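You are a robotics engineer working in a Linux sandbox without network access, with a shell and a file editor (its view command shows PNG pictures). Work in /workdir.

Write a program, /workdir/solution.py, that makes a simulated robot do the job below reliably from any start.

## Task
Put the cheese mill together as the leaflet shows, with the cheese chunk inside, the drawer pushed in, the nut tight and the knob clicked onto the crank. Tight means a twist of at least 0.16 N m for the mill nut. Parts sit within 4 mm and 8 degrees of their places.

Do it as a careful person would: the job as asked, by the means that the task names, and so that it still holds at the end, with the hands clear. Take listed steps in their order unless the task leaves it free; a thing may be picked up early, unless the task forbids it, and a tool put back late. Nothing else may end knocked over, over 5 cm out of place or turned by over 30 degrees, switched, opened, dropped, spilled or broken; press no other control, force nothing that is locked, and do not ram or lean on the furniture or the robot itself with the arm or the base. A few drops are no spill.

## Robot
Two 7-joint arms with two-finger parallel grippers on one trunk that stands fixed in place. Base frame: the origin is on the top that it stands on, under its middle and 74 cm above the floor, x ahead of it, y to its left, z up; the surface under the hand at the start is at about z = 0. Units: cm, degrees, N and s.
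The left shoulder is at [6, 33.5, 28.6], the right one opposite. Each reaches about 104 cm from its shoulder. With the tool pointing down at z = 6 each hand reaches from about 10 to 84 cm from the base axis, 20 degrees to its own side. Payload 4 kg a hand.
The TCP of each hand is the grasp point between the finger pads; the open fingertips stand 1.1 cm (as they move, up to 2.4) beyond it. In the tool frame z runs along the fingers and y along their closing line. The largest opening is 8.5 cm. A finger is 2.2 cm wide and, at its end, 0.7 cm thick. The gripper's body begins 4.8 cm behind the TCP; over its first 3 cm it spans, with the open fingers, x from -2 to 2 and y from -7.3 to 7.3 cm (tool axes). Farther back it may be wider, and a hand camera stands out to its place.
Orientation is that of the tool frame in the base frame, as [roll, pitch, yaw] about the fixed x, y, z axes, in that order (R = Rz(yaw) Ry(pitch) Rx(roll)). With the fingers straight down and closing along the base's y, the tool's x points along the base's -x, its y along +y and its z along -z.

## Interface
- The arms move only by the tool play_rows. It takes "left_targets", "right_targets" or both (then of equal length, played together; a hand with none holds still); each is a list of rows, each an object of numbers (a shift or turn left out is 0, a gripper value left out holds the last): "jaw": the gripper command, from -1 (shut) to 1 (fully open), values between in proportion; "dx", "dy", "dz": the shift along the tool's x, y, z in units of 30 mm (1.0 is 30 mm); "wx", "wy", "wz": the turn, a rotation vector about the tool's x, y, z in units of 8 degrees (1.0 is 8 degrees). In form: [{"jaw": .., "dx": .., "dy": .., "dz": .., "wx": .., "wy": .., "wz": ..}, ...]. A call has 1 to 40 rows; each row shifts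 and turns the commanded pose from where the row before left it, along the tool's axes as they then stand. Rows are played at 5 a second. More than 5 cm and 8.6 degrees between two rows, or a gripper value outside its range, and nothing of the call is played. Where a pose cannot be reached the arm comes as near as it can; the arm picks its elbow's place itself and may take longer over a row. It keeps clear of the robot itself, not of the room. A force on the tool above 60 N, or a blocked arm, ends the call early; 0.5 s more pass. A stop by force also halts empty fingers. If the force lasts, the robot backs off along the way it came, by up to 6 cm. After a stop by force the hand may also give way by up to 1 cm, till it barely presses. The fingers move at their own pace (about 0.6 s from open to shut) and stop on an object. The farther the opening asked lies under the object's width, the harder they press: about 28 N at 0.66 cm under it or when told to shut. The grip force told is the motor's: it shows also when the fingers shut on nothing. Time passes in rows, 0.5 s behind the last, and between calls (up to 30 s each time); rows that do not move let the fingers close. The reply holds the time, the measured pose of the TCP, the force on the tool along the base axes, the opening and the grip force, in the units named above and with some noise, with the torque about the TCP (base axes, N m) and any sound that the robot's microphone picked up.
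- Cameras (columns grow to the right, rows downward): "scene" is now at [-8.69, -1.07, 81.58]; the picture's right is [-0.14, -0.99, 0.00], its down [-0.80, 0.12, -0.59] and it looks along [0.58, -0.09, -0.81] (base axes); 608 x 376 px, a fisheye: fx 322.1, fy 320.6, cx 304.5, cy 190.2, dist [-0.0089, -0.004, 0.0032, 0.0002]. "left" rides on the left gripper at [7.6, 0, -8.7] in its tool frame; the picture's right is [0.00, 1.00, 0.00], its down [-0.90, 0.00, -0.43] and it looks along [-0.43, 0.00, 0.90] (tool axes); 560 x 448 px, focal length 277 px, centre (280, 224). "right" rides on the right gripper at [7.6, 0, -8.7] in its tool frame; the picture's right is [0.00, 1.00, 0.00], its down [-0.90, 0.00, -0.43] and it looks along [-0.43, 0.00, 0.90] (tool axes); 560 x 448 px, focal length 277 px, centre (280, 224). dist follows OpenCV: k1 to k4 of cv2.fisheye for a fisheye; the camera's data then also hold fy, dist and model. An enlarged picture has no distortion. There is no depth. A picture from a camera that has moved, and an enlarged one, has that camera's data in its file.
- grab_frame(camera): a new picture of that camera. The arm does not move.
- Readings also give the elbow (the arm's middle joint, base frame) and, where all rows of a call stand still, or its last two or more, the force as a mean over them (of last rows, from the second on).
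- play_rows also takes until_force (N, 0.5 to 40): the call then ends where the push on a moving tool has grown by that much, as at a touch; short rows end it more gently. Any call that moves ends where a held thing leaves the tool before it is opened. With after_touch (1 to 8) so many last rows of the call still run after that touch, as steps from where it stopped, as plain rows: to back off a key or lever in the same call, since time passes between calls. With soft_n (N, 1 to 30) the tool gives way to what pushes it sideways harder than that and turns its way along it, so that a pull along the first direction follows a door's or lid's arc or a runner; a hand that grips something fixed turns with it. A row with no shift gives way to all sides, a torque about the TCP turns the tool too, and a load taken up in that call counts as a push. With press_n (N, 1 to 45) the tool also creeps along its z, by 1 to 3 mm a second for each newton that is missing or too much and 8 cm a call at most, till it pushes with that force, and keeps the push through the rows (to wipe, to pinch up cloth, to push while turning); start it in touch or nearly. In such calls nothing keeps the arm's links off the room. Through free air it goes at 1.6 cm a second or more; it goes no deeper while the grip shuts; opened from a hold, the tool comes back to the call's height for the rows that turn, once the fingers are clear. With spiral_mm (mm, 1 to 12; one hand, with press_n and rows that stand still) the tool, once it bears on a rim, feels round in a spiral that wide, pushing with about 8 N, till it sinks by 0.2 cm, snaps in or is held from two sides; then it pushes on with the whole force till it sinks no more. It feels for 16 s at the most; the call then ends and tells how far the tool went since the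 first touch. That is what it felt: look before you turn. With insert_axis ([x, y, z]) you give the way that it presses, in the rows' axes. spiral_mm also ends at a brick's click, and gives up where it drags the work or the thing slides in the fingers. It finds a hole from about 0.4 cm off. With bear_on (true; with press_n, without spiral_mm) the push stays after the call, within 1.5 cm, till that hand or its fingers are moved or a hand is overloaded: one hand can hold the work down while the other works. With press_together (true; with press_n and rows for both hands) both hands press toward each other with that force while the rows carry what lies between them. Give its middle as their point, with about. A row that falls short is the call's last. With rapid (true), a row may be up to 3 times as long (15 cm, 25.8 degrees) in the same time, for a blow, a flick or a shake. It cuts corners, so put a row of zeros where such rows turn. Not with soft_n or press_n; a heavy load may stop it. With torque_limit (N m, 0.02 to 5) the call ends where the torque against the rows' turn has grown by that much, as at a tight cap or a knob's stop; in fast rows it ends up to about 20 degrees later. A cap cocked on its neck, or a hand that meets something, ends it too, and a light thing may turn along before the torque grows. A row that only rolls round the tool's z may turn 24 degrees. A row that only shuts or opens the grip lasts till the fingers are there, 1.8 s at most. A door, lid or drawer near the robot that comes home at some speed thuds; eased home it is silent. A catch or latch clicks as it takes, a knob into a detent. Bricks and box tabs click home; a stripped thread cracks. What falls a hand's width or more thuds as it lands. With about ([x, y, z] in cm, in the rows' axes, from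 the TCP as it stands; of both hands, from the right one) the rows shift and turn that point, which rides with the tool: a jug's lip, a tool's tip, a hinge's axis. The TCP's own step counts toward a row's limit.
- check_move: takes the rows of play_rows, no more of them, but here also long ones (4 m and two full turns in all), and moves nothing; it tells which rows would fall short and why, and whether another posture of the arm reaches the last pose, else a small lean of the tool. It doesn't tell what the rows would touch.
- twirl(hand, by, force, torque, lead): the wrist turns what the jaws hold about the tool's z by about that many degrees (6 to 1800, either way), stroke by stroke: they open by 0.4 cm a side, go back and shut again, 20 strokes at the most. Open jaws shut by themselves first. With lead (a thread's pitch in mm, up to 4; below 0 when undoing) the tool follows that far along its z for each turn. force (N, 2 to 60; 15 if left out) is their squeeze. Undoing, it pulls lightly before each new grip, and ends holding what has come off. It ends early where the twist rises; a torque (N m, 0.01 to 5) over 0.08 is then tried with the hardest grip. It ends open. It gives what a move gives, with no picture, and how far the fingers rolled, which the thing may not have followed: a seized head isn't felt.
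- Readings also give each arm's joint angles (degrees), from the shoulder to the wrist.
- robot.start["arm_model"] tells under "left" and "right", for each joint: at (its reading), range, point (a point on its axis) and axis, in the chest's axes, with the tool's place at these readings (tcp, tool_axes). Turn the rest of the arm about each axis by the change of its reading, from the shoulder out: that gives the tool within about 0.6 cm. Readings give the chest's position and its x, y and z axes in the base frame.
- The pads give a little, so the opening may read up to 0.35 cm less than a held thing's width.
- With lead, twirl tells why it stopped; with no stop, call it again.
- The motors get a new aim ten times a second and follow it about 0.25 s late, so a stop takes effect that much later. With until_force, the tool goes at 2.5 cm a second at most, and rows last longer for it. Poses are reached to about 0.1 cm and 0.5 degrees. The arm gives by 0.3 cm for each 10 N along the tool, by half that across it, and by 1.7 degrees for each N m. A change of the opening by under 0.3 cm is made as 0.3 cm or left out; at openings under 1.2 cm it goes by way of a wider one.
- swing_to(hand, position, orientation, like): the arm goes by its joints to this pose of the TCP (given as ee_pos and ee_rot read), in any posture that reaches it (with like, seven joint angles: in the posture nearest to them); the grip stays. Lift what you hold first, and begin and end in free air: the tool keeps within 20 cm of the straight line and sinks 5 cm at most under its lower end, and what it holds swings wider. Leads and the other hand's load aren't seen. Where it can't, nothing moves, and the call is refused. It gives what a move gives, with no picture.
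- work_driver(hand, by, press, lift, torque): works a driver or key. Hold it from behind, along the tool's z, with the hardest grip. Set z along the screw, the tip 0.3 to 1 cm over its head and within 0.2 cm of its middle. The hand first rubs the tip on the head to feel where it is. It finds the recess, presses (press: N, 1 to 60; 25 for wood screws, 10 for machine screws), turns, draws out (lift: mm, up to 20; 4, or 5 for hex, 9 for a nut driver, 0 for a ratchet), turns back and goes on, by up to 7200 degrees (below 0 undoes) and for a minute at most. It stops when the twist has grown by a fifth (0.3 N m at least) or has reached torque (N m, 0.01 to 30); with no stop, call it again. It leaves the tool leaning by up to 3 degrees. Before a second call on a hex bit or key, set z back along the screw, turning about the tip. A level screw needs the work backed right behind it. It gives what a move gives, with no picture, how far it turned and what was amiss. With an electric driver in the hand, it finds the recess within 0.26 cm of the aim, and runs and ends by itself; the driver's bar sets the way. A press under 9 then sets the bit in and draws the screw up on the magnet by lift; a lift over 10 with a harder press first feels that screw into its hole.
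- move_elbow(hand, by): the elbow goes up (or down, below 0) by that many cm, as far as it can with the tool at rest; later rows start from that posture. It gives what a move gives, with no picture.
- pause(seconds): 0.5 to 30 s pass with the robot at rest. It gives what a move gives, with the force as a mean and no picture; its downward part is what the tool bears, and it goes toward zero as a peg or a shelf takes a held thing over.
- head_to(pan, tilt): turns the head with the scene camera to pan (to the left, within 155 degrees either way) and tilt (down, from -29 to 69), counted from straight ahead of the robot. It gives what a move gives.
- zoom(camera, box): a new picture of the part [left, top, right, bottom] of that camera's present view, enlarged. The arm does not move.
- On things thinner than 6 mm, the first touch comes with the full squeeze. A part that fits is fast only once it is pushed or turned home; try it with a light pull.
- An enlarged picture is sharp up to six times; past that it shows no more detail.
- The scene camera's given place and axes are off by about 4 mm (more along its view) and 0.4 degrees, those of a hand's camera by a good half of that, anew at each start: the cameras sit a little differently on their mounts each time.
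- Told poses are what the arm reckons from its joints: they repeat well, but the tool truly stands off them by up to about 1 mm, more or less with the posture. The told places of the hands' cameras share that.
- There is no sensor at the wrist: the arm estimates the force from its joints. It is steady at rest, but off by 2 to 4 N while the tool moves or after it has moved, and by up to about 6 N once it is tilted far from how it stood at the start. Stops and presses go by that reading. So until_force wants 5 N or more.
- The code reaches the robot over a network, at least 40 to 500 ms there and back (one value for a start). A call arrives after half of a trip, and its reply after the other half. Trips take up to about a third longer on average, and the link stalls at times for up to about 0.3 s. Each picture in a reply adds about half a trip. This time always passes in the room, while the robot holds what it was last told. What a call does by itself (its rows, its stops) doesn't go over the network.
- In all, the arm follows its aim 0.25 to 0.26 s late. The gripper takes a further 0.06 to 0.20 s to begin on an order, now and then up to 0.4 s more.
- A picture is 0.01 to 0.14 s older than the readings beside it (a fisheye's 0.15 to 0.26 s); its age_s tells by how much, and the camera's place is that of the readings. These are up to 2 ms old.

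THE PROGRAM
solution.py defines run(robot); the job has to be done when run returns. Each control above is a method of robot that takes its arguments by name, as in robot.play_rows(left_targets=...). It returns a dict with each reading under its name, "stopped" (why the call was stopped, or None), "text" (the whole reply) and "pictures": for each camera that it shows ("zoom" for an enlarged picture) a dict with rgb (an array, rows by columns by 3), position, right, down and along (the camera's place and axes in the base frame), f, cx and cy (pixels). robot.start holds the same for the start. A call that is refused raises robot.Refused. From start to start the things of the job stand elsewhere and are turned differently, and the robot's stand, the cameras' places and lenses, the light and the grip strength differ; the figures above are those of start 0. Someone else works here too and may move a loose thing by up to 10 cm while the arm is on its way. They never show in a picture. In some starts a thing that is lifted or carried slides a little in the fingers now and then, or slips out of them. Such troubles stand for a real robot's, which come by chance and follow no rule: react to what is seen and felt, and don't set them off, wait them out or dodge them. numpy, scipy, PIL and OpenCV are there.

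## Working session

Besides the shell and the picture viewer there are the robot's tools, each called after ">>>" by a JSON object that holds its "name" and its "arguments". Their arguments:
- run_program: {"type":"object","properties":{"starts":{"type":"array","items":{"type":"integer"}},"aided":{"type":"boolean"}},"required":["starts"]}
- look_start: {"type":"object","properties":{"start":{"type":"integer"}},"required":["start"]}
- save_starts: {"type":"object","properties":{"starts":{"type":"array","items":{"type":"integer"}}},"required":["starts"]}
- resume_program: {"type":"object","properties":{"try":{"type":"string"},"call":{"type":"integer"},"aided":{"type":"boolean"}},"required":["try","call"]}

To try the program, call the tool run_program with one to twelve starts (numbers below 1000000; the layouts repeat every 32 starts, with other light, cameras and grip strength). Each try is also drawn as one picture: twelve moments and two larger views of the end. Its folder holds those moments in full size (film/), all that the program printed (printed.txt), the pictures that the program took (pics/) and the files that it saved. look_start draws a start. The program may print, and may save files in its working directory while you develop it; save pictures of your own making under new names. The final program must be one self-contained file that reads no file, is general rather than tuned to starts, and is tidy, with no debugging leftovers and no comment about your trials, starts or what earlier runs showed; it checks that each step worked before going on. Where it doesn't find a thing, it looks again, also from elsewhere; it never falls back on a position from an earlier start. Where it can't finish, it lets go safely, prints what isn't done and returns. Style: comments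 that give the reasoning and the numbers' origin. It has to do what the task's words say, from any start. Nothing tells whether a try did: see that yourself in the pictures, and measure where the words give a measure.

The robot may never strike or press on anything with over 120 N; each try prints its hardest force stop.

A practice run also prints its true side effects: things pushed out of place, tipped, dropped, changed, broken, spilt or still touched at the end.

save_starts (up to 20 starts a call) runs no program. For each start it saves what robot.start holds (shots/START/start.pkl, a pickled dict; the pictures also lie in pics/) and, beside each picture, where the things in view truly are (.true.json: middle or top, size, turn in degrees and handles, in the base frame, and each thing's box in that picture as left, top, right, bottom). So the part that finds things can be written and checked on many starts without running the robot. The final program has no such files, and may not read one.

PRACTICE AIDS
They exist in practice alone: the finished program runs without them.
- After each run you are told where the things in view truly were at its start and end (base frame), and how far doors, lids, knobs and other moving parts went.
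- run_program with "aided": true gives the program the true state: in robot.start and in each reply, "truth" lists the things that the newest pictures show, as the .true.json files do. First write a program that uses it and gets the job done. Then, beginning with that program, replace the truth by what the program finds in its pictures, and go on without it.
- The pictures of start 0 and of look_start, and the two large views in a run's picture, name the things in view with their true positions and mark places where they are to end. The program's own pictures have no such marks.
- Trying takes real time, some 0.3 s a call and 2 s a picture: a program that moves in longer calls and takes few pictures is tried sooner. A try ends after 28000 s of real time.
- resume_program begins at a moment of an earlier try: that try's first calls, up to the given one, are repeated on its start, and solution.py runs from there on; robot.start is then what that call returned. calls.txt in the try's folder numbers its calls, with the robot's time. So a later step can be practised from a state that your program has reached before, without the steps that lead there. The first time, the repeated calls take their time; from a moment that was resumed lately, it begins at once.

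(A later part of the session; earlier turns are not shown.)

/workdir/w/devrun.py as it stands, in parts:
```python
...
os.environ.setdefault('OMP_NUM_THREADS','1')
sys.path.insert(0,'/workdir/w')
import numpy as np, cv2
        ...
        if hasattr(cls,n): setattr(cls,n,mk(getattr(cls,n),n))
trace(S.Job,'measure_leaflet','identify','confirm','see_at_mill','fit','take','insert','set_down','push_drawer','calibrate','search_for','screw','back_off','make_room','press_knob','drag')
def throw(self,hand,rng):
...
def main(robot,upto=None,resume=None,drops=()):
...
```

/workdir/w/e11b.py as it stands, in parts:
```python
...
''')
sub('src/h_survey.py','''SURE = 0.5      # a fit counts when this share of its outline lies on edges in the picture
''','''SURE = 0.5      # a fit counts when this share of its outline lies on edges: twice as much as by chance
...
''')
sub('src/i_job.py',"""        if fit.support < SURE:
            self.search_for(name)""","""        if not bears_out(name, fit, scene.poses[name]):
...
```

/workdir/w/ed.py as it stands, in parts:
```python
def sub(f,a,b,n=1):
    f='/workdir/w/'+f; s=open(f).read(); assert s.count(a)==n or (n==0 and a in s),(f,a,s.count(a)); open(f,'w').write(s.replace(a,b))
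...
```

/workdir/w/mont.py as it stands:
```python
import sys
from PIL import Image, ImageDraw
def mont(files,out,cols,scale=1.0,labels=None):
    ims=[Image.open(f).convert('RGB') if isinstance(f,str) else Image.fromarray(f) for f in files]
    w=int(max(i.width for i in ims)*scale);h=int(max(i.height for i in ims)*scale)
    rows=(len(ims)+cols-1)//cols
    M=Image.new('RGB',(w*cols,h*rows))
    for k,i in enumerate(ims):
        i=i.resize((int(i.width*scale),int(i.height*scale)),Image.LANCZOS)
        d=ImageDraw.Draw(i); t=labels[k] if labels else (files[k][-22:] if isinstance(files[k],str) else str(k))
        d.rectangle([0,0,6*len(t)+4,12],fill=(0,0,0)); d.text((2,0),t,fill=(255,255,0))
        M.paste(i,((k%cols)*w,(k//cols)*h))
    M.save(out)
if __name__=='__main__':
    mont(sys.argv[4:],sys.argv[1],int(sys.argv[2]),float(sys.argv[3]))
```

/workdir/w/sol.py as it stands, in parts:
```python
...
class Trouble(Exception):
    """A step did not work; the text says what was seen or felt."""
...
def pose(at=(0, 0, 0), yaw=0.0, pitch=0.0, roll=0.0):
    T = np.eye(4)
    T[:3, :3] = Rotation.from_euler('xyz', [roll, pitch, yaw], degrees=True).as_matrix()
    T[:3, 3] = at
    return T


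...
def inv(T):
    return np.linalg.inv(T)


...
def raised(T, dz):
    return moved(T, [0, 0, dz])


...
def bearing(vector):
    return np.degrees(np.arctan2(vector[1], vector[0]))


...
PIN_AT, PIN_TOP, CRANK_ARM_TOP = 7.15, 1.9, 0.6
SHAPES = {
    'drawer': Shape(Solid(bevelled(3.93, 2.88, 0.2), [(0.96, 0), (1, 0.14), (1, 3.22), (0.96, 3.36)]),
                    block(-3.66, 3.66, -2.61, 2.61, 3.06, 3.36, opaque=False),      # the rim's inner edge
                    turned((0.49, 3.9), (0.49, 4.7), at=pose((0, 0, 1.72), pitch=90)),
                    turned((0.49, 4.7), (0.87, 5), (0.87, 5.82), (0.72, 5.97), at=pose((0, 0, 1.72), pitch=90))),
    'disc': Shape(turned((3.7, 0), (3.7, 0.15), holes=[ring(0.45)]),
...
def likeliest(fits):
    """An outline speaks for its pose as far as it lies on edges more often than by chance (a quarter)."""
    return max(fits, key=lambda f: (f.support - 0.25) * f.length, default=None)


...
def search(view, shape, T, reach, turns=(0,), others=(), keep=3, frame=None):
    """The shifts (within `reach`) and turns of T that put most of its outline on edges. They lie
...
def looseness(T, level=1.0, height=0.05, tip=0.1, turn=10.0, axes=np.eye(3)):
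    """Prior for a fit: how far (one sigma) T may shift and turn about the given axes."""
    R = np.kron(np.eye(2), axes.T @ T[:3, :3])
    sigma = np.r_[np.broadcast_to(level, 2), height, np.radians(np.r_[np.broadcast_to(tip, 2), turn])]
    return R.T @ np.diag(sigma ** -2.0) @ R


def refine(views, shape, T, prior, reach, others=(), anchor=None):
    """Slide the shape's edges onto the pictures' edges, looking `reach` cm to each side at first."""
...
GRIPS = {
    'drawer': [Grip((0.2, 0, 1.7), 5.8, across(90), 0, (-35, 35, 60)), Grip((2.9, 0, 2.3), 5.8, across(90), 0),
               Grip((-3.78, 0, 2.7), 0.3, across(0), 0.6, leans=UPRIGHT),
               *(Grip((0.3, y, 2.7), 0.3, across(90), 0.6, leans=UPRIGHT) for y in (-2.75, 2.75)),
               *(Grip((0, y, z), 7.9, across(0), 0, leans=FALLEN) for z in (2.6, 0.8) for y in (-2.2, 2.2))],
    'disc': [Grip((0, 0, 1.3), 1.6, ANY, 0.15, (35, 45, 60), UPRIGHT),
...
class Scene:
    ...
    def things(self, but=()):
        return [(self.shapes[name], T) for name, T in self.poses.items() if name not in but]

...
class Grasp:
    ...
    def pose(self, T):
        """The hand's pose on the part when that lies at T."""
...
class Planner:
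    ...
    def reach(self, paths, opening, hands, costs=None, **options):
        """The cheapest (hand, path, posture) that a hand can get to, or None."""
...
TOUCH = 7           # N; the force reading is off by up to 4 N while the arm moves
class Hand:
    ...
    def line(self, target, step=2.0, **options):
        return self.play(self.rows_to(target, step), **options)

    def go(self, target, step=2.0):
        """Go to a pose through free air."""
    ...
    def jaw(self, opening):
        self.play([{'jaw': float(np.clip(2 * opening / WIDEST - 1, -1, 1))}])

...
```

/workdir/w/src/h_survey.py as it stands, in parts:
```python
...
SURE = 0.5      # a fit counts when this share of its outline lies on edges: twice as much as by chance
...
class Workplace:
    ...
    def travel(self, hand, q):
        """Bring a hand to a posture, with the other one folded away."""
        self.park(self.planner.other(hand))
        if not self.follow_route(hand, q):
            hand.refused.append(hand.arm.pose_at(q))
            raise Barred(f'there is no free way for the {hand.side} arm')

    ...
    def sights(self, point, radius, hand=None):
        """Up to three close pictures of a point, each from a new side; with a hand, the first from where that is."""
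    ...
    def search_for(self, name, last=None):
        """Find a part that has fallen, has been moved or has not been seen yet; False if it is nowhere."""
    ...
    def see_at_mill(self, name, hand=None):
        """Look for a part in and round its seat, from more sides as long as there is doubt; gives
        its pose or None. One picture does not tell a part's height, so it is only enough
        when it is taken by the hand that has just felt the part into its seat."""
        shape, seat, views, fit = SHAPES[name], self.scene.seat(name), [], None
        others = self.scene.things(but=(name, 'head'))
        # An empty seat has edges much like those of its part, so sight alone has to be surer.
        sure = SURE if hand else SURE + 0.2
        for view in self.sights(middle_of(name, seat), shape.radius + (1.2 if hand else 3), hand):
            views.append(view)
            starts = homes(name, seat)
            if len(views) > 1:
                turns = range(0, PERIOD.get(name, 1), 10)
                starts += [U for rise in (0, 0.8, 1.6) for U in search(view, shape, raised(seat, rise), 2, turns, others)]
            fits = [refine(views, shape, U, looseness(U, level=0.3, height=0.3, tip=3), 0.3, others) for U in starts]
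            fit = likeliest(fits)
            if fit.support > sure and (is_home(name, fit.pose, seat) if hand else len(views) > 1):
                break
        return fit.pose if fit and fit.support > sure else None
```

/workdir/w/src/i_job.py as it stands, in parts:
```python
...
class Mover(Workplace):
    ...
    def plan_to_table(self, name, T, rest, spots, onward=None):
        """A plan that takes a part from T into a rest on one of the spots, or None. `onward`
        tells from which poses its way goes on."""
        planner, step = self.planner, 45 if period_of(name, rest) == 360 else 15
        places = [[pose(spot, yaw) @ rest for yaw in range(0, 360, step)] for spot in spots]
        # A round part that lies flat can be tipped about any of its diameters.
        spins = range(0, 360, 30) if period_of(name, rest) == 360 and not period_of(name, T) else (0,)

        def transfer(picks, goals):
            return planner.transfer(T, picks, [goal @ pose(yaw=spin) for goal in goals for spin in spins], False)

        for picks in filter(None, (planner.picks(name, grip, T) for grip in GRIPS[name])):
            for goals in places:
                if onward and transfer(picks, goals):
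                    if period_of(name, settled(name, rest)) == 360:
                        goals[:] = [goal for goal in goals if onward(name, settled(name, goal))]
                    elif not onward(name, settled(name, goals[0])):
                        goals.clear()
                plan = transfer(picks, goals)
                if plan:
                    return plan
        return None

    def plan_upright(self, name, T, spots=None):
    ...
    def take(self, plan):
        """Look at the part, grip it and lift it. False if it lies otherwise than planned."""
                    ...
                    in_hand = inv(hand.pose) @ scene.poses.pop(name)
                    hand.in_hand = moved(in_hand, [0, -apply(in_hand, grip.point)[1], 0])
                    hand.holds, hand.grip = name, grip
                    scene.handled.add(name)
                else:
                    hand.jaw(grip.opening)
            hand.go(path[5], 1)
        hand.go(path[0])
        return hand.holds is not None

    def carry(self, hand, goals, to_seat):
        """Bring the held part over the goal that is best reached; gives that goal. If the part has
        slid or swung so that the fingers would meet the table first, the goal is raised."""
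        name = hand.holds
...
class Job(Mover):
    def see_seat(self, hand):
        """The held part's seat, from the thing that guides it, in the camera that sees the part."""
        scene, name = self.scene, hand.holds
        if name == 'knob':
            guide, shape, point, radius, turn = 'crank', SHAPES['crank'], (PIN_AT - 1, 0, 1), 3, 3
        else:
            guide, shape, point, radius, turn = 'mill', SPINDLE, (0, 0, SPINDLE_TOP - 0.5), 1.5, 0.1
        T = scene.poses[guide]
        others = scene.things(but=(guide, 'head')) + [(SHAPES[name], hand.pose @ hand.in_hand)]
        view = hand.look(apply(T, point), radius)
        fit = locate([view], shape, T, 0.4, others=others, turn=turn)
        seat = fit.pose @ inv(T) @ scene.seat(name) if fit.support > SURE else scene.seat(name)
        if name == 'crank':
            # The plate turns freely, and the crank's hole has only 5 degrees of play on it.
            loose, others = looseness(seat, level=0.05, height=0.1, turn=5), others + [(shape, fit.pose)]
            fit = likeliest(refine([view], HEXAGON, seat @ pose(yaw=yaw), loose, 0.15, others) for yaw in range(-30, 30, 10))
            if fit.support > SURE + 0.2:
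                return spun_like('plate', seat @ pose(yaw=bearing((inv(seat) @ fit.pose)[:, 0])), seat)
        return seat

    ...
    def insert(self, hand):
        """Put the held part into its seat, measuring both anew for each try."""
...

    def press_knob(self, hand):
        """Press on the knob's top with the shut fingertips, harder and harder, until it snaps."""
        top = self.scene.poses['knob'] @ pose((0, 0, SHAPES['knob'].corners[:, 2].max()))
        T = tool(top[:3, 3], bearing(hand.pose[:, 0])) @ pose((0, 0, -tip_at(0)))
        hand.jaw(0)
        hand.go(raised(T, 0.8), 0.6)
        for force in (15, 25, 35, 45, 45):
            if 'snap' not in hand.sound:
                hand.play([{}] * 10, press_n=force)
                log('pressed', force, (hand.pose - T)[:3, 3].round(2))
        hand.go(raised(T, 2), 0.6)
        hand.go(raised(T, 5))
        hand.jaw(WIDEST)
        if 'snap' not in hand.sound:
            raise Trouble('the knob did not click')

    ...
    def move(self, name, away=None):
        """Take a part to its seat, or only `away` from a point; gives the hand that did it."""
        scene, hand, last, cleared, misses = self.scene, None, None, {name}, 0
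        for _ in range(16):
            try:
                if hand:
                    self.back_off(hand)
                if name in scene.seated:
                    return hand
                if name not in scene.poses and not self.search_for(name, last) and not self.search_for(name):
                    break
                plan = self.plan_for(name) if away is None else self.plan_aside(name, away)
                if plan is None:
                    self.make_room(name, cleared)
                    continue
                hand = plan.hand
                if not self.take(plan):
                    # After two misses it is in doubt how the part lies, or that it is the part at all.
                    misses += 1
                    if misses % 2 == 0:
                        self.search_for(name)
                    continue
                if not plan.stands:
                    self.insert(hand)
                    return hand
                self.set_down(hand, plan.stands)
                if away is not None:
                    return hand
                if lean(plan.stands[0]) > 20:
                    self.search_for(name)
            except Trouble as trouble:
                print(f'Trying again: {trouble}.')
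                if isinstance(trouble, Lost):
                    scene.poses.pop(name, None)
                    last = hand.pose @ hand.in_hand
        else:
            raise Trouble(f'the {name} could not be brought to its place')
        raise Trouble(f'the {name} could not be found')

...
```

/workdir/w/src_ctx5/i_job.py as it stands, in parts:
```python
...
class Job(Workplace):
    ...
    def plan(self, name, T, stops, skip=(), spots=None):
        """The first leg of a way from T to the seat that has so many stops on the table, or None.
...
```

```bash
cd /workdir && for d in runs/02[2-4]_start* runs/03[1-4]_start*; do [ -f $d/log.txt ] || continue; echo "$d: $(grep -E 'take crank' $d/log.txt | tail -1 | cut -c3-45) | $(grep -E '^crank left' $d/log.txt | tail -1) | $(grep -E 'check crank' $d/log.txt | sort -k5 -n | tail -1 | awk '{print $5,$11,$12,$13}') | $(grep -E 'see_seat crank' $d/log.txt | head -1 | awk '{print $5,$11,$12,$13,$18}')"; done 2>&1 | head -40; sed -n 120,200p runs/034_start3/log.txt | cut -c1-150 | grep -vE 'check knob' | head -50
```

```text
runs/022_start0: take crank left w2.85 tilt 0 slant 0 seat T | crank left [-0.03  0.03 -0.08] | 0.41 [-2.4 2.3 -87.7] | 
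runs/022_start1:  |  |  | 
runs/022_start2: take crank left w2.85 tilt 0 slant 0 seat T | crank left [-0.03  0.04  0.14] | 0.74 [1.8 7.4 -88.0] | 0.91 [-0.1 0.0 -90.5] 0.6deg
runs/022_start7: take crank right w2.85 tilt 0 slant 0 seat  | crank left [-0.04  0.02  0.22] | 0.84 [-1.4 2.5 -90.8] | 
runs/023_start0: take crank left w2.85 tilt 0 slant 0 seat T | crank left [ 0.    0.01 -0.04] | 0.64 [0.9 3.8 -88.3] | 0.88 [-0.1 0.0 -89.7] 0.2deg
runs/023_start15: take crank left w2.85 tilt 0 slant 0 seat T | crank left [-0.02  0.01 -0.05] | 0.52 [1.0 -0.3 -87.9] | 0.92 [-0.1 0.1 -91.2] 1.2deg
runs/023_start7: take crank right w2.85 tilt 0 slant 0 seat  | crank left [0.01 0.05 0.26] | 0.52 [0.3 1.5 -91.0] | 0.89 [-0.1 0.1 -89.1] 1.0deg
runs/023_start9: take crank right w2.85 tilt 0 slant 0 seat  | crank left [ 0.   -0.01  0.05] | 0.92 [1.3 1.7 -180.0] | 0.90 [-0.1 -0.0 178.2] 1.9deg
runs/024_start1: take crank right w2.85 tilt 10 slant 0 seat | crank left [0.04 0.02 0.18] | 0.91 [1.5 2.0 -88.9] | 0.84 [-0.1 0.0 -88.7] 1.1deg
runs/024_start10: take crank left w2.85 tilt 20 slant 0 seat  | crank left [ 0.01 -0.01  0.24] | 0.83 [4.2 18.1 -179.6] | 0.85 [-0.1 -0.1 -179.4] 0.8deg
runs/024_start13: take crank left w2.85 tilt 0 slant 0 seat T | crank left [-0.04 -0.03 -0.09] | 0.86 [1.6 6.1 -89.3] | 0.85 [-0.1 0.1 -89.5] 0.1deg
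runs/024_start17:  |  |  | 
runs/024_start3: take crank left w2.85 tilt 0 slant 0 seat T |  | 0.19 [-2.4 0.4 -90.3] | 
runs/024_start4: take crank left w2.85 tilt 10 slant 0 seat  | crank left [-0.02 -0.04  0.01] | 0.79 [-1.2 5.8 -90.6] | 0.88 [-0.0 0.0 -90.7] 0.4deg
runs/024_start5: take crank left w2.85 tilt 10 slant 0 seat  | crank left [0.07 0.05 0.16] | 0.99 [2.1 0.2 -89.4] | 0.87 [-0.2 0.0 -89.2] 0.4deg
runs/024_start8: take crank left w2.85 tilt 0 slant 0 seat T | crank left [0.02 0.01 0.02] | 0.92 [1.5 5.9 179.2] | 0.88 [-0.1 -0.1 179.4] 0.3deg
runs/031_start12: take crank left w2.85 tilt 0 slant 0 seat T | crank left [ 0.04  0.03 -0.02] | 0.80 [-2.7 17.4 -90.4] | 0.89 [-0.1 0.1 -89.8] 0.3deg
runs/031_start13: take crank left w2.85 tilt 0 slant 0 seat T | crank left [0.04 0.1  0.08] | 0.97 [2.0 1.1 -88.6] | 0.86 [-0.1 0.1 -89.0] 0.6deg
runs/031_start16:  |  |  | 
runs/031_start19: take crank left w2.85 tilt 0 slant 0 seat T | crank left [-0.02 -0.02  0.03] | 0.95 [2.2 -0.5 179.9] | 0.93 [0.0 -0.0 179.8] 0.0deg
runs/031_start3: take crank left w2.85 tilt 10 slant 0 seat  | crank left [-0.02  0.02 -0.02] | 0.87 [-0.2 21.3 -90.3] | 
runs/031_start6: take crank left w2.85 tilt 0 slant 0 seat T | crank left [0.04 0.01 0.07] | 0.90 [1.4 7.7 -90.1] | 0.90 [-0.1 0.0 -90.1] 0.3deg
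runs/032_start16: take crank right w2.85 tilt 0 slant 0 seat  | crank left [-0.   -0.04  0.01] | 0.81 [2.7 17.4 -179.9] | 0.85 [-0.1 0.0 178.4] 1.6deg
runs/032_start35: take crank right w2.85 tilt 0 slant 0 seat  | crank left [-0.03  0.04  0.08] | 0.85 [-0.8 3.9 -89.1] | 0.89 [-0.1 0.0 -89.2] 0.5deg
runs/032_start42: take crank left w2.85 tilt 0 slant 0 seat T | crank left [ 0.01 -0.05 -0.09] | 0.78 [2.4 18.2 -179.0] | 0.83 [-0.2 0.1 178.8] 1.2deg
runs/032_start43: take crank right w2.85 tilt 0 slant 0 seat  | crank left [0.04 0.03 0.01] | 0.92 [-1.0 5.0 -179.7] | 0.88 [-0.2 -0.1 -179.9] 0.0deg
runs/032_start47: take crank left w2.85 tilt 10 slant 0 seat  | crank left [ 0.02 -0.05 -0.04] | 0.79 [0.6 15.4 -89.8] | 0.88 [-0.0 0.0 -90.0] 0.2deg
runs/032_start49: take crank right w2.85 tilt 0 slant 0 seat  | crank left [-0.03  0.03  0.03] | 0.90 [0.1 8.7 -90.6] | 0.85 [-0.1 -0.0 -91.0] 0.8deg
runs/033_start33: take crank left w2.85 tilt 0 slant 0 seat T | crank left [-0.14 -0.05  1.13] 1.3 | 0.74 [3.7 19.9 -89.6] | 
runs/033_start41: take crank right w2.85 tilt 10 slant 0 seat | crank left [0.03 0.   0.14] 0.3 | 0.95 [2.1 0.1 -180.0] | 
runs/033_start42: take crank left w2.85 tilt 10 slant 0 seat  | crank left [ 0.14 -0.05  0.56] 12.3 | 0.79 [2.0 16.5 -179.6] | 
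runs/033_start49: take crank right w2.85 tilt 0 slant 0 seat  | crank left [0.04 0.   0.05] 0.4 | 0.97 [1.4 0.3 -90.5] | 
runs/034_start3: take crank left w2.85 tilt 10 slant 0 seat  | crank left [-0.03 -0.04  0.06] 0.1 | 0.76 [-0.2 19.0 -89.6] | 0.21 [-0.1 0.0 -88.4] 1.7deg
   fit24 watch knob sup 0.92 seen 1.00 [19.67 -25.97 1.34] [-176.5 86.3 91.9] moved [-0.03 0.19 -0.00] 3.1deg err[0.02 0.09 -0.06]
   fit25 inspect knob sup 0.99 seen 1.00 [19.58 -25.97 1.37] [-179.2 87.0 92.0] moved [-0.09 -0.00 0.03] 3.0deg err[0.01 0.08 -0.01]
#343 t850 r 1r  [19.90 -38.00 16.35] [179.8 -59.8 91.3] F[0 3 2] o3.81 
#344 t852 r 7r  [19.63 -29.33 5.43] [-180.0 -60.0 91.1] F[3 -1 1] o3.75 
   fit26 inspect knob sup 0.95 seen 1.00 [19.58 -25.98 1.40] [-179.2 87.1 92.0] moved [-0.00 -0.01 0.03] 0.1deg err[0.01 0.08 0.03]
#346 t853 r 1r  [19.63 -29.36 5.02] [179.9 -59.9 91.2] F[4 1 2] o3.75 
#347 t856 r 7r {'until_force': 9} [19.71 -29.44 2.31] [180.0 -59.9 91.2] F[1 2 4] o3.75 
#348 t857 r 1r  [19.59 -29.35 2.34] [180.0 -59.9 91.1] F[1 1 3] o3.81 
#349 t858 r jaw-1.00  [19.60 -29.35 2.34] [-180.0 -59.9 91.2] F[1 1 3] o2.49 
#350 t860 r 4r  [19.65 -29.40 5.62] [-180.0 -59.8 91.1] F[3 2 0] o2.49 
#351 t862 r 7r  [19.80 -38.01 16.34] [179.8 -59.9 91.3] F[2 3 0] o2.49 
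> set_down right 
#352 swing_to REFUSED it found no way there; nothing moved
#353 t867 r swing_to  [27.89 -39.05 13.24] [-145.7 2.3 46.9] F[3 2 2] o2.49 q[-45 34 -26 114 3 68 63] 
#354 t872 r swing_to  [21.09 -27.82 17.37] [-179.6 33.1 0.4] F[1 -1 2] o2.49 q[-12 21 -26 124 1 69 -16] 
   fit27 see_load knob sup 0.89 seen 0.91 [20.01 -27.88 14.06] [-0.1 -0.4 179.7] moved [0.03 -0.08 0.01] 0.6deg err[0.02 0.01 0.01]
#356 t875 r 7r  [21.03 -27.70 4.76] [-179.8 32.8 0.3] F[3 -0 1] o2.49 
   fit28 see_load knob sup 0.93 seen 0.87 [19.96 -27.72 1.46] [-0.2 -0.1 -179.9] moved [-0.00 0.05 0.02] 0.2deg err[0.07 -0.03 -0.09]
#358 t878 r 7r {'until_force': 7} [21.09 -27.76 3.44] [-179.7 32.7 0.3] F[2 2 4] o2.49 
#359 t880 r 3r  [21.10 -27.75 3.34] [-179.8 32.7 0.3] F[2 0 3] o2.49 
#360 t881 r jaw-0.11  [21.13 -27.76 3.21] [-179.8 32.7 0.3] F[2 1 4] o3.81 
#361 t883 r 6r  [22.67 -27.78 5.89] [-179.7 32.7 0.3] F[2 2 4] o3.81 
#362 t885 r 6r  [21.05 -27.79 17.35] [-179.7 32.5 0.3] F[2 -0 0] o3.81 
> back_off right
> take knob left w2.5 tilt 0 slant 0 seat True
#363 t888 l jaw-0.11  [37.19 26.30 68.68] [-172.1 -54.2 -12.5] F[4 2 1] o3.84 
#364 t891 r swing_to  [37.22 -26.26 68.75] [172.2 -54.5 12.3] F[2 2 -0] o3.81 q[-4 -25 -11 75 -0 75 0] 
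#365 t893 l swing_to  [41.93 10.16 40.17] [179.8 -10.1 -44.8] F[-1 -0 0] o3.84 q[27 8 -4 81 -2 81 14] 
#366 t896 l swing_to  [19.99 -27.83 17.52] [-179.9 0.0 -75.0] F[-1 0 1] o3.84 q[77 49 -1 55 1 76 -2] 
   fit29 watch knob sup 0.93 seen 1.00 [20.18 -27.76 -0.00] [-0.0 0.0 180.0] moved [0.16 0.02 -0.00] 0.0deg err[0.08 -0.06 -0.05]
   fit30 inspect knob sup 0.98 seen 1.00 [20.18 -27.87 0.02] [0.0 0.0 -180.0] moved [0.00 -0.11 0.02] 0.0deg err[0.08 -0.17 -0.03]
#369 t899 l 1r  [20.18 -27.82 17.58] [-180.0 -0.1 -75.0] F[-1 0 1] o3.84 
#370 t901 l 6r  [20.19 -27.88 6.64] [-180.0 0.0 -75.0] F[-2 2 2] o3.84 
   fit31 inspect knob sup 0.97 seen 1.00 [20.18 -27.93 0.03] [0.0 0.0 -180.0] moved [0.00 -0.06 0.01] 0.0deg err[0.08 -0.23 -0.02]
#372 t902 l 1r  [20.19 -27.93 6.13] [-179.9 -0.1 -75.0] F[-4 2 2] o3.84 
#373 t905 l 7r {'until_force': 9} [20.21 -27.91 3.56] [-179.9 0.0 -75.0] F[-2 -0 2] o3.84 
#374 t906 l jaw-1.00  [20.22 -27.92 3.65] [-179.9 0.0 -75.0] F[-2 0 2] o2.49 
#375 t908 l 4r  [20.18 -27.95 6.68] [-180.0 -0.1 -75.0] F[-1 -2 1] o2.49 
#376 t910 l 6r  [20.16 -27.96 17.63] [-180.0 0.0 -75.0] F[-1 -1 1] o2.49 
> insert left
#377 t911 l swing_to  [31.63 -14.67 23.02] [179.9 0.0 -60.2] F[-1 0 1] o2.49 q[62 35 -0 72 0 73 -1] 
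#378 t912 l 1r  [31.49 -14.72 22.86] [-180.0 0.0 -60.3] F[-1 1 1] o2.49 
   fit32 see_seat crank sup 0.21 seen 0.49 [32.57 -9.84 14.95] [-0.1 0.0 -88.4] moved [-0.43 0.18 0.00] 1.7deg
#380 t914 l 2r  [33.06 -17.19 22.42] [-180.0 0.0 -60.3] F[-0 1 1] o2.49 
   fit33 see_load knob sup 0.99 seen 0.78 [33.09 -17.20 18.81] [-0.2 -0.1 -165.3] moved [0.04 -0.01 0.02] 0.2deg err[0.20 -0.20 0.06]
#382 t917 l 5r {'until_force': 7} [32.80 -17.17 20.73] [-180.0 0.0 -60.3] F[1 0 -0] o2.49 
#383 t918 l 1r  [32.95 -17.18 20.78] [179.9 0.0 -60.3] F[0 0 0] o2.49 
#384 t920 l 8r {'until_force': 7} [33.00 -17.12 19.34] [-180.0 0.0 -60.3] F[-0 -0 1] o2.49 
#385 t922 l 3r  [32.89 -17.15 19.11] [179.9 0.0 -60.3] F[-0 -0 1] o2.49 
knob left [-0.05  0.   -0.04] 0.3
```

View /workdir/runs/034_start3/film.png

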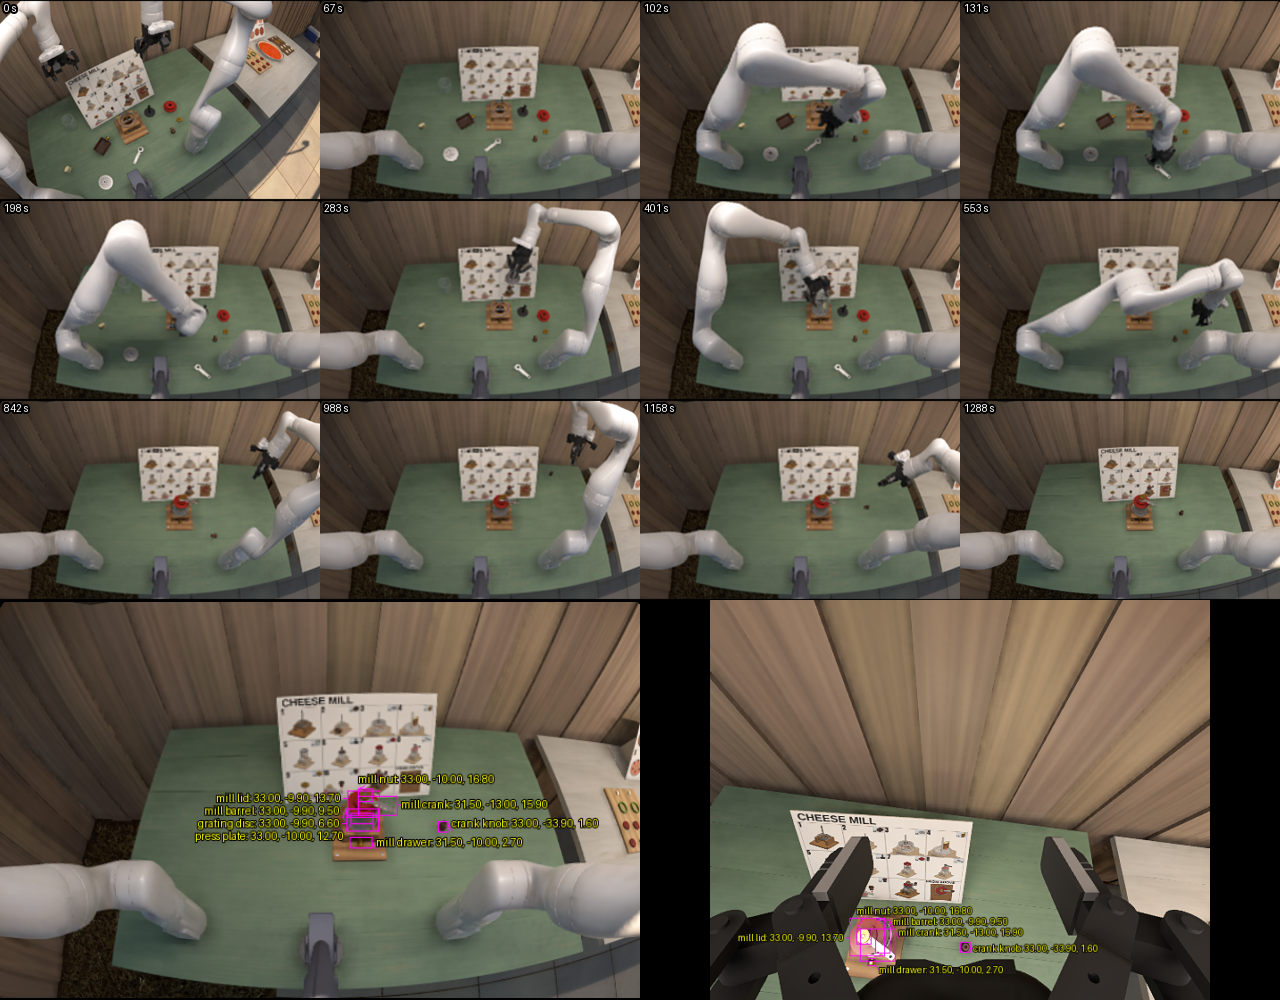

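```bash
cd /workdir/w && cp -r src src_ctx10 && cat > /tmp/e1.py <<'EOF'
import sys; sys.path.insert(0,'/workdir/w')
from ed import sub, between
sub('src/h_survey.py', '''        return fit.pose if fit and fit.support > sure else None
''', '''        return fit.pose if fit and fit.support > sure else None

    def see_crank(self):
        """By how much the crank, which can only turn under the nut, points beside its place in the leaflet."""
        shape, seat, others = SHAPES['crank'], self.scene.seat('crank'), self.scene.things(but=('crank', 'head'))
        for view in self.sights(seat[:3, 3], PIN_AT + 2):
            starts = search(view, shape, seat, 0.3, range(-180, 180, 3), others, frame=seat)
            fit = likeliest(refine([view], shape, U, looseness(U, level=0.15, height=0.1, tip=1), 0.3, others)
                            for U in starts)
            if fit.support > SURE + 0.1 and fit.seen > 0.6:
                return bearing((inv(seat) @ fit.pose)[:, 0])
        raise Trouble('the crank is not seen level under the nut')
''')
sub('src/i_job.py', '''        seat = fit.pose @ inv(T) @ scene.seat(name) if fit.support > SURE else scene.seat(name)
''', '''        if name == 'knob' and fit.support < SURE:
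            raise Trouble("the crank's pin is not where it was")
        seat = fit.pose @ inv(T) @ scene.seat(name) if fit.support > SURE else scene.seat(name)
''')
sub('src/i_job.py', '''    def press_knob(self, hand):
''', '''    def aim_crank(self):
        """The nut may take the crank along. Turn that back by its arm, 60 degrees at a time, until
        it points as in the leaflet, within half of what the task allows."""
        scene, grip = self.scene, GRIPS['crank'][1]
        seat = scene.seat('crank')
        for _ in range(6):
            off = self.see_crank()
            T = scene.poses['crank'] = seat @ pose(yaw=off)
            if abs(off) < 4:
                return
            arc = [T @ pose(yaw=yaw) for yaw in np.linspace(0, -np.clip(off, -60, 60), 6)[1:]]
            grasps = [Grasp('crank', grip, line, tilt, 0) for line in grip.lines for tilt in (0, 10, 20, -10, -20)]
            paths = [np.concatenate([grasp.path(T), [grasp.pose(U) for U in arc]]) for grasp in grasps]
            choice = self.planner.reach(paths, grip.opening, self.hands, skip=['crank'])
            if choice is None:
                print('No hand can reach to turn the crank back; going on.')
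                return
            hand, path, posture = choice
            hand.jaw(grip.opening)
            self.travel(hand, posture)
            hand.go(path[6])
            if not hand.line(path[10], 0.4, until_force=TOUCH + 2)['stopped']:
                hand.jaw(grip.width - 0.2)
                for E in path[11:]:
                    if hand.line(E, 0.3, until_force=2 * TOUCH)['stopped']:
                        break
                hand.jaw(grip.opening)
            hand.go(raised(hand.pose, 2.5), 0.6)
            hand.go(raised(hand.pose, 5))

    def press_knob(self, hand):
''')
sub('src/i_job.py', '''        for force in (15, 25, 35, 45, 45):
''', '''        # The bare pin's top lies 1.8 lower.
        if not hand.line(raised(T, -1), 0.2, until_force=TOUCH)['stopped']:
            self.scene.poses.pop('knob')
            raise Trouble('the knob is not on its pin')
        for force in (15, 25, 35, 45, 45):
''')
sub('src/i_job.py', '''        scene, hand, last, cleared, misses = self.scene, None, None, {name}, 0
''', '''        scene, hand, last, cleared, misses = self.scene, None, None, {name}, 0
        aimed = name != 'knob' or away is not None
''')
sub('src/i_job.py', '''                    return hand
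                if name not in scene.poses and not self.search_for(name, last)''', '''                    return hand
                if not aimed:
                    self.aim_crank()
                    aimed = True
                if name not in scene.poses and not self.search_for(name, last)''')
sub('src/i_job.py', '''                print(f'Trying again: {trouble}.')
                if isinstance(trouble, Lost):
''', '''                print(f'Trying again: {trouble}.')
                aimed = name != 'knob' or away is not None
                if isinstance(trouble, Lost):
''')
EOF
python3 /tmp/e1.py && sh build.sh && python3 -c "import sol" && sed -i "s/'press_knob','drag')/'press_knob','drag','aim_crank','see_crank')/" devrun.py && cat ed.py
```

```text
def sub(f,a,b,n=1):
    f='/workdir/w/'+f; s=open(f).read(); assert s.count(a)==n or (n==0 and a in s),(f,a,s.count(a)); open(f,'w').write(s.replace(a,b))
def between(f,a,b,new):
    """replace from the start of a up to (not including) b"""
    f='/workdir/w/'+f; s=open(f).read(); i=s.index(a); j=s.index(b,i) if b else len(s); open(f,'w').write(s[:i]+new+s[j:])
```

```bash
cd /workdir/w && cat > /tmp/e2.py <<'EOF'
import sys; sys.path.insert(0,'/workdir/w')
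from ed import sub, between
sub('src/i_job.py', '''        aimed = name != 'knob' or away is not None
        for _''', '''        for _''')
sub('src/i_job.py', '''                if not aimed:
                    self.aim_crank()
                    aimed = True
''', '')
sub('src/i_job.py', '''                aimed = name != 'knob' or away is not None
''', '')
sub('src/i_job.py', '''                hand = plan.hand
                if not self.take(plan):
''', '''                if name == 'knob' and not plan.stands:
                    self.aim_crank()
                hand = plan.hand
                if not self.take(plan):
''')
sub('src/h_survey.py', '''        raise Trouble('the crank is not seen level under the nut')
''', '''        return None
''')
sub('src/h_survey.py', '''        """By how much the crank, which can only turn under the nut, points beside its place in the leaflet."""
''', '''        """Under the nut the crank can only turn: the angle from its place in the leaflet, or None."""
''')
sub('src/i_job.py', '''            off = self.see_crank()
            T = scene.poses['crank'] = seat @ pose(yaw=off)
''', '''            off = self.see_crank()
            if off is None:
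                return
            T = scene.poses['crank'] = seat @ pose(yaw=off)
''')
EOF
python3 /tmp/e2.py && sh build.sh && python3 -c "import sol" && grep -n "knob at call" ../runs/034_start3/log.txt; sed -n 300,308p ../runs/034_start3/calls.txt | cut -c1-150; ls ../runs/034_start3/state*
```

```text
78:== knob at call 304 cpu 6 mem 171 113
300 717.3 s twirl
301 758.0 s twirl
302 759.8 s play_rows
303 761.0 s play_rows
304 761.3 s zoom
305 769.6 s play_rows
306 772.5 s swing_to
307 772.8 s grab_frame
308 773.7 s zoom
../runs/034_start3/state_crank.pkl
../runs/034_start3/state_knob.pkl
../runs/034_start3/state_nut.pkl
```

```bash
cd /workdir && cat > solution.py <<'EOF'
import sys
sys.path.insert(0,'/workdir/w')
import devrun
def run(robot):
    devrun.main(robot,resume='/workdir/runs/034_start3/state_knob.pkl')
EOF
```

```text
(no output)
```

>>> {"name": "resume_program", "arguments": {"try": "034_start3", "call": 304, "aided": true}}

```text
start 3: the program ran to its end; ended at 967 s after 106 calls; force stops 0; side effects: none; picture: runs/035_start3/film.png
truly, at the start (base frame, cm): mill drawer middle [28.7, 7.3, 1.7], turned 32.0 degrees; grating disc middle [10.7, 14.7, 0.8], turned 32.0 degrees; cheese chunk middle [24.8, 31.0, 1.7], turned 33.0 degrees; mill barrel middle [50.2, 20.8, 3.5], turned -73.0 degrees; press plate middle [34.4, -23.3, 3.3], turned 113.0 degrees; mill lid middle [31.4, -34.9, 1.3], turned 34.0 degrees; mill crank middle [15.5, -6.0, 0.9], turned 128.0 degrees; crank knob middle [18.0, -27.9, 1.3], turned 170.0 degrees; mill nut middle [21.7, -34.6, 0.7], turned 134.0 degrees; leaflet middle [52.1, -10.2, 13.3], turned -86.0 degrees
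truly, at the end (base frame, cm): mill drawer middle [31.5, -10.0, 2.7], turned -90.0 degrees; grating disc middle [33.0, -9.9, 6.6], turned -35.0 degrees; cheese chunk middle [32.9, -12.0, 7.7], turned -92.0 degrees; mill barrel middle [33.1, -10.0, 9.5], turned -102.0 degrees; press plate middle [33.1, -10.0, 12.7], turned 149.0 degrees; mill lid middle [33.1, -9.9, 13.7], turned 45.0 degrees; mill crank middle [33.0, -13.4, 15.9], turned -92.0 degrees; crank knob middle [32.8, -17.3, 17.0], turned -117.0 degrees; mill nut middle [33.0, -10.0, 16.8], turned 148.0 degrees
Trying again: the knob slipped out of the fingers.
```

```bash
cd /workdir && grep -n "aim_crank" runs/035_start3/log.txt; awk '/aim_crank/{f=1} f' runs/035_start3/log.txt | cut -c1-160 | head -75
```

```text
90:> aim_crank
> aim_crank
> see_crank
#366 t894 l jaw1.00  [25.56 -30.55 17.50] [179.2 14.5 135.2] F[-1 0 0] o8.52 
#367 t896 l swing_to  [28.98 -10.04 30.65] [-179.8 -0.1 -179.8] F[0 2 2] o8.52 q[60 25 -2 74 0 80 118] 
> take knob left w2.5 tilt 0 slant 0 seat True
#369 t899 l jaw-0.11  [28.97 -10.02 30.63] [-179.9 -0.2 180.0] F[0 2 1] o3.84 
#370 t901 l swing_to  [17.44 -9.53 26.86] [164.6 -19.4 172.2] F[-4 3 1] o3.84 q[67 37 -3 67 -8 99 121] 
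#371 t904 l swing_to  [26.17 -30.93 17.59] [179.9 -0.3 -165.0] F[-3 0 1] o3.84 q[72 58 -2 36 1 86 92] 
   fit30 watch knob sup 0.87 seen 1.00 [26.35 -31.04 -0.00] [0.0 -0.0 -45.0] moved [0.21 -0.12 -0.00] 0.0deg err[0.25 -0.04 -0.05]
   fit31 inspect knob sup 0.96 seen 1.00 [26.21 -31.06 0.01] [-0.0 -0.0 -45.0] moved [-0.14 -0.02 0.01] 0.0deg err[0.11 -0.06 -0.04]
#374 t906 l 1r  [26.13 -31.02 17.56] [-180.0 0.2 -165.0] F[-2 0 0] o3.84 
#375 t908 l 6r  [26.28 -31.05 6.62] [-180.0 0.2 -165.0] F[-1 -1 2] o3.84 
   fit32 inspect knob sup 0.95 seen 1.00 [26.14 -31.08 0.04] [-0.0 -0.0 -45.0] moved [-0.07 -0.03 0.03] 0.0deg err[0.04 -0.08 -0.01]
#377 t909 l 1r  [26.16 -31.12 6.06] [-180.0 0.2 -165.0] F[0 -1 2] o3.84 
#378 t912 l 7r {'until_force': 9} [26.10 -31.09 3.60] [179.9 0.2 -165.0] F[-1 1 0] o3.84 
#379 t913 l jaw-1.00  [26.12 -31.11 3.67] [-180.0 0.2 -165.0] F[-1 1 1] o2.49 
#380 t915 l 4r  [26.09 -31.04 6.71] [-180.0 0.2 -165.0] F[-0 -0 0] o2.49 
#381 t917 l 6r  [26.25 -31.11 17.65] [-180.0 0.2 -165.0] F[-0 1 -2] o2.49 
> insert left
#382 t919 l swing_to  [18.64 -11.64 22.76] [155.7 0.0 -139.4] F[-1 0 -0] o2.49 q[67 42 -4 65 -6 96 70] 
#383 t923 l swing_to  [31.95 -14.40 22.94] [-179.9 0.3 -78.6] F[-0 1 1] o2.49 q[59 35 -4 72 2 73 16] 
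#384 t924 l 1r  [32.08 -14.38 23.05] [-179.9 0.2 -78.6] F[-2 1 1] o2.49 
   fit33 see_seat crank sup 0.87 seen 0.50 [33.25 -10.26 14.95] [-0.1 0.0 -93.3] moved [0.26 -0.25 0.00] 0.0deg
#386 t926 l 2r  [32.88 -17.44 22.28] [-179.9 0.3 -78.6] F[-0 1 -1] o2.49 
   fit34 see_load knob sup 0.98 seen 0.78 [32.92 -17.48 18.65] [0.2 -0.3 41.5] moved [0.04 -0.08 -0.01] 0.3deg err[0.12 -0.19 -0.00]
#388 t928 l 4r {'until_force': 7} [32.77 -17.28 20.84] [179.9 -0.2 -78.1] F[0 2 -0] o2.49 
#389 t929 l 1r  [32.77 -17.37 20.75] [180.0 -0.2 -78.1] F[-0 2 0] o2.49 
#390 t930 l 1r  [32.78 -17.36 20.77] [180.0 -0.2 -78.1] F[-0 2 0] o2.49 
#391 t932 l 7r {'until_force': 7} [32.81 -17.39 19.40] [180.0 -0.2 -78.1] F[-2 -1 2] o2.49 
#392 t934 l 4r  [32.80 -17.33 19.21] [180.0 -0.2 -78.1] F[-2 -1 5] o2.49 
knob left [-0.    0.    0.03] 0.3
#393 t935 l jaw-0.11  [32.81 -17.34 19.10] [180.0 -0.2 -78.1] F[-2 -0 2] o3.81 
#394 t937 l 5r  [32.78 -17.31 21.66] [180.0 -0.3 -78.1] F[-1 0 -0] o3.81 
#395 t938 l 2r  [32.80 -17.29 25.19] [180.0 -0.2 -78.1] F[-0 -2 2] o3.81 
> press_knob left
#396 t940 l jaw-1.00  [32.81 -17.29 25.16] [180.0 -0.2 -78.1] F[-1 -2 2] o0.0 
#397 t942 l 6r  [32.59 -17.22 21.72] [180.0 -0.2 -78.1] F[-3 -1 2] o0.0 
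#398 t944 l 9r {'until_force': 7} [32.59 -17.15 21.11] [180.0 -0.2 -78.1] F[-3 1 2] o0.0 stopped in row 8 (left hand): the force on the tool changed by as much 
#399 t947 l 10r {'press_n': 15} [32.66 -17.21 21.01] [-179.7 -0.6 -78.1] F[-4 2 16] o0.0 
pressed 15 [ 0.08 -0.06 -0.04]
#400 t950 l 10r {'press_n': 25} [32.76 -17.21 20.87] [-179.6 -0.8 -78.0] F[-4 5 25] o0.0 heard: snap
pressed 25 [ 0.18 -0.06 -0.18]
#401 t952 l 4r  [32.45 -17.14 21.44] [180.0 -0.1 -78.0] F[-0 -1 2] o0.0 
#402 t953 l 3r  [32.55 -17.11 23.13] [180.0 -0.1 -78.0] F[-0 -0 2] o0.0 
#403 t954 l 2r  [32.55 -17.15 26.01] [180.0 -0.1 -78.0] F[-2 0 0] o0.0 
#404 t956 l jaw1.00  [32.55 -17.15 25.97] [180.0 0.0 -78.0] F[-2 0 0] o8.49 
> confirm left knob
> see_at_mill knob left
   fit35 check knob sup 0.36 seen 1.00 [32.56 -17.15 15.57] [1.5 0.0 174.5] moved [-0.03 0.00 0.02] 2.7deg err[-0.24 0.19 0.12]
#406 t957 r jaw1.00  [37.23 -26.27 68.70] [171.8 -54.2 12.6] F[3 2 -1] o8.52 
#407 t961 l swing_to  [37.22 26.37 68.65] [-172.0 -54.2 -12.4] F[1 1 1] o8.49 q[-4 -25 -11 75 0 75 -0] 
#408 t964 r swing_to  [36.04 -15.07 32.76] [-179.9 -0.1 30.2] F[1 1 2] o8.52 q[30 6 -1 97 0 78 -0] 
   fit36 check knob sup 0.29 seen 1.00 [32.62 -17.17 15.48] [0.1 -0.3 175.5] moved [0.04 -0.02 -0.07] 1.2deg err[-0.17 0.13 0.03]
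   fit37 check knob sup 0.65 seen 0.96 [32.86 -17.29 15.40] [-1.0 0.1 176.4] moved [0.02 0.11 -0.15] 1.1deg err[0.05 -0.02 -0.05]
   fit38 check knob sup 0.10 seen 0.89 [30.80 -15.86 15.52] [1.1 0.7 177.4] moved [-0.03 0.04 -0.03] 1.5deg err[-2.02 1.47 0.07]
   fit39 check knob sup 0.08 seen 0.80 [34.42 -19.21 15.38] [-0.8 0.2 177.3] moved [-0.16 -0.06 -0.17] 1.0deg err[1.61 -1.93 -0.07]
   fit40 check knob sup 0.44 seen 1.00 [33.06 -17.12 16.02] [-1.2 -0.8 171.3] moved [-0.02 0.03 -0.33] 5.6deg err[0.28 0.14 0.57]
   fit41 check knob sup 0.13 seen 0.85 [30.82 -16.03 16.43] [0.2 0.4 176.8] moved [-0.01 -0.13 0.08] 0.5deg err[-1.99 1.28 0.98]
   fit42 check knob sup 0.16 seen 0.83 [31.41 -15.72 16.52] [1.0 -1.8 178.1] moved [0.08 -0.07 0.17] 2.5deg err[-1.34 1.60 1.06]
   fit43 check knob sup 0.21 seen 1.00 [33.33 -16.98 16.86] [1.9 -3.8 176.9] moved [-0.25 -0.08 -0.29] 4.2deg err[0.64 0.36 1.41]
   fit44 check knob sup 0.12 seen 0.81 [31.10 -15.91 17.14] [0.2 -0.7 177.6] moved [0.02 -0.01 -0.01] 1.2deg err[-1.68 1.39 1.69]
   fit45 check knob sup 0.04 seen 1.00 [34.18 -19.15 17.24] [-0.2 -0.5 176.8] moved [0.10 0.01 0.09] 0.5deg err[1.39 -1.85 1.79]
== end at call 409 cpu 26 mem 243 136
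> back_off left
> back_off right
#410 t967 r swing_to  [37.26 -26.29 68.73] [172.1 -54.2 12.3] F[1 -0 -0] o8.52 q[-4 -25 -11 75 0 75 -0] 
```

```bash
cd /workdir && ls runs/034_start3/pics | grep png | head -60 | tr '\n' ' '; echo; ls runs/034_start3/film; sed -n 304,385p runs/034_start3/calls.txt | grep -vE 'play_rows' | tr '\n' ';'
```

```text
287_zoom.png 291_left.png 292_zoom.png 295_zoom.png 305_zoom.png 307_zoom.png 314_zoom.png 318_left.png 319_zoom.png 322_zoom.png 333_zoom.png 335_zoom.png 349_zoom.png 352_left.png 353_zoom.png 356_zoom.png 364_zoom.png 366_zoom.png 375_left.png 378_zoom.png 381_zoom.png 388_right.png 389_zoom.png 392_zoom.png 402_zoom.png 404_zoom.png 415_left.png 416_zoom.png 419_zoom.png 427_zoom.png 429_zoom.png 452_right.png 453_zoom.png 456_zoom.png 459_zoom.png 462_zoom.png 465_right.png 470_zoom.png 473_zoom.png 477_right.png 478_zoom.png 481_zoom.png 490_zoom.png 493_zoom.png 501_right.png 502_zoom.png 505_zoom.png 513_zoom.png 515_zoom.png 540_right.png 543_right.png 544_zoom.png 547_right.png 550_zoom.png 553_zoom.png 557_right.png 560_zoom.png 563_zoom.png 567_right.png 568_zoom.png 
00_0s.png
01_67s.png
02_102s.png
03_131s.png
04_198s.png
05_283s.png
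06_401s.png
07_553s.png
08_842s.png
09_988s.png
10_1158s.png
11_1288s.png
304 761.3 s zoom;306 772.5 s swing_to;307 772.8 s grab_frame;308 773.7 s zoom;311 777.8 s zoom;317 790.1 s swing_to;318 793.5 s swing_to;319 793.8 s zoom;321 796.8 s zoom;328 809.2 s swing_to;329 809.5 s grab_frame;331 815.5 s swing_to;332 815.8 s zoom;334 821.2 s swing_to;335 821.6 s zoom;337 834.6 s swing_to;338 837.4 s swing_to;339 841.9 s swing_to;340 846.5 s swing_to;341 846.9 s grab_frame;342 847.8 s zoom;345 852.1 s zoom;352 867.2 s swing_to;353 872.3 s swing_to;354 872.6 s zoom;356 875.7 s zoom;363 890.8 s swing_to;364 893.3 s swing_to;365 896.5 s swing_to;366 896.8 s grab_frame;367 897.4 s zoom;370 901.2 s zoom;376 911.4 s swing_to;378 912.8 s zoom;380 914.7 s zoom;
```

```bash
cd /workdir/runs/034_start3 && python3 /workdir/w/mont.py /tmp/m.png 3 0.8 pics/314_zoom.png pics/318_left.png pics/352_left.png film/08_842s.png pics/388_right.png pics/415_left.png pics/427_zoom.png film/09_988s.png pics/375_left.png
```

```text
(no output)
```

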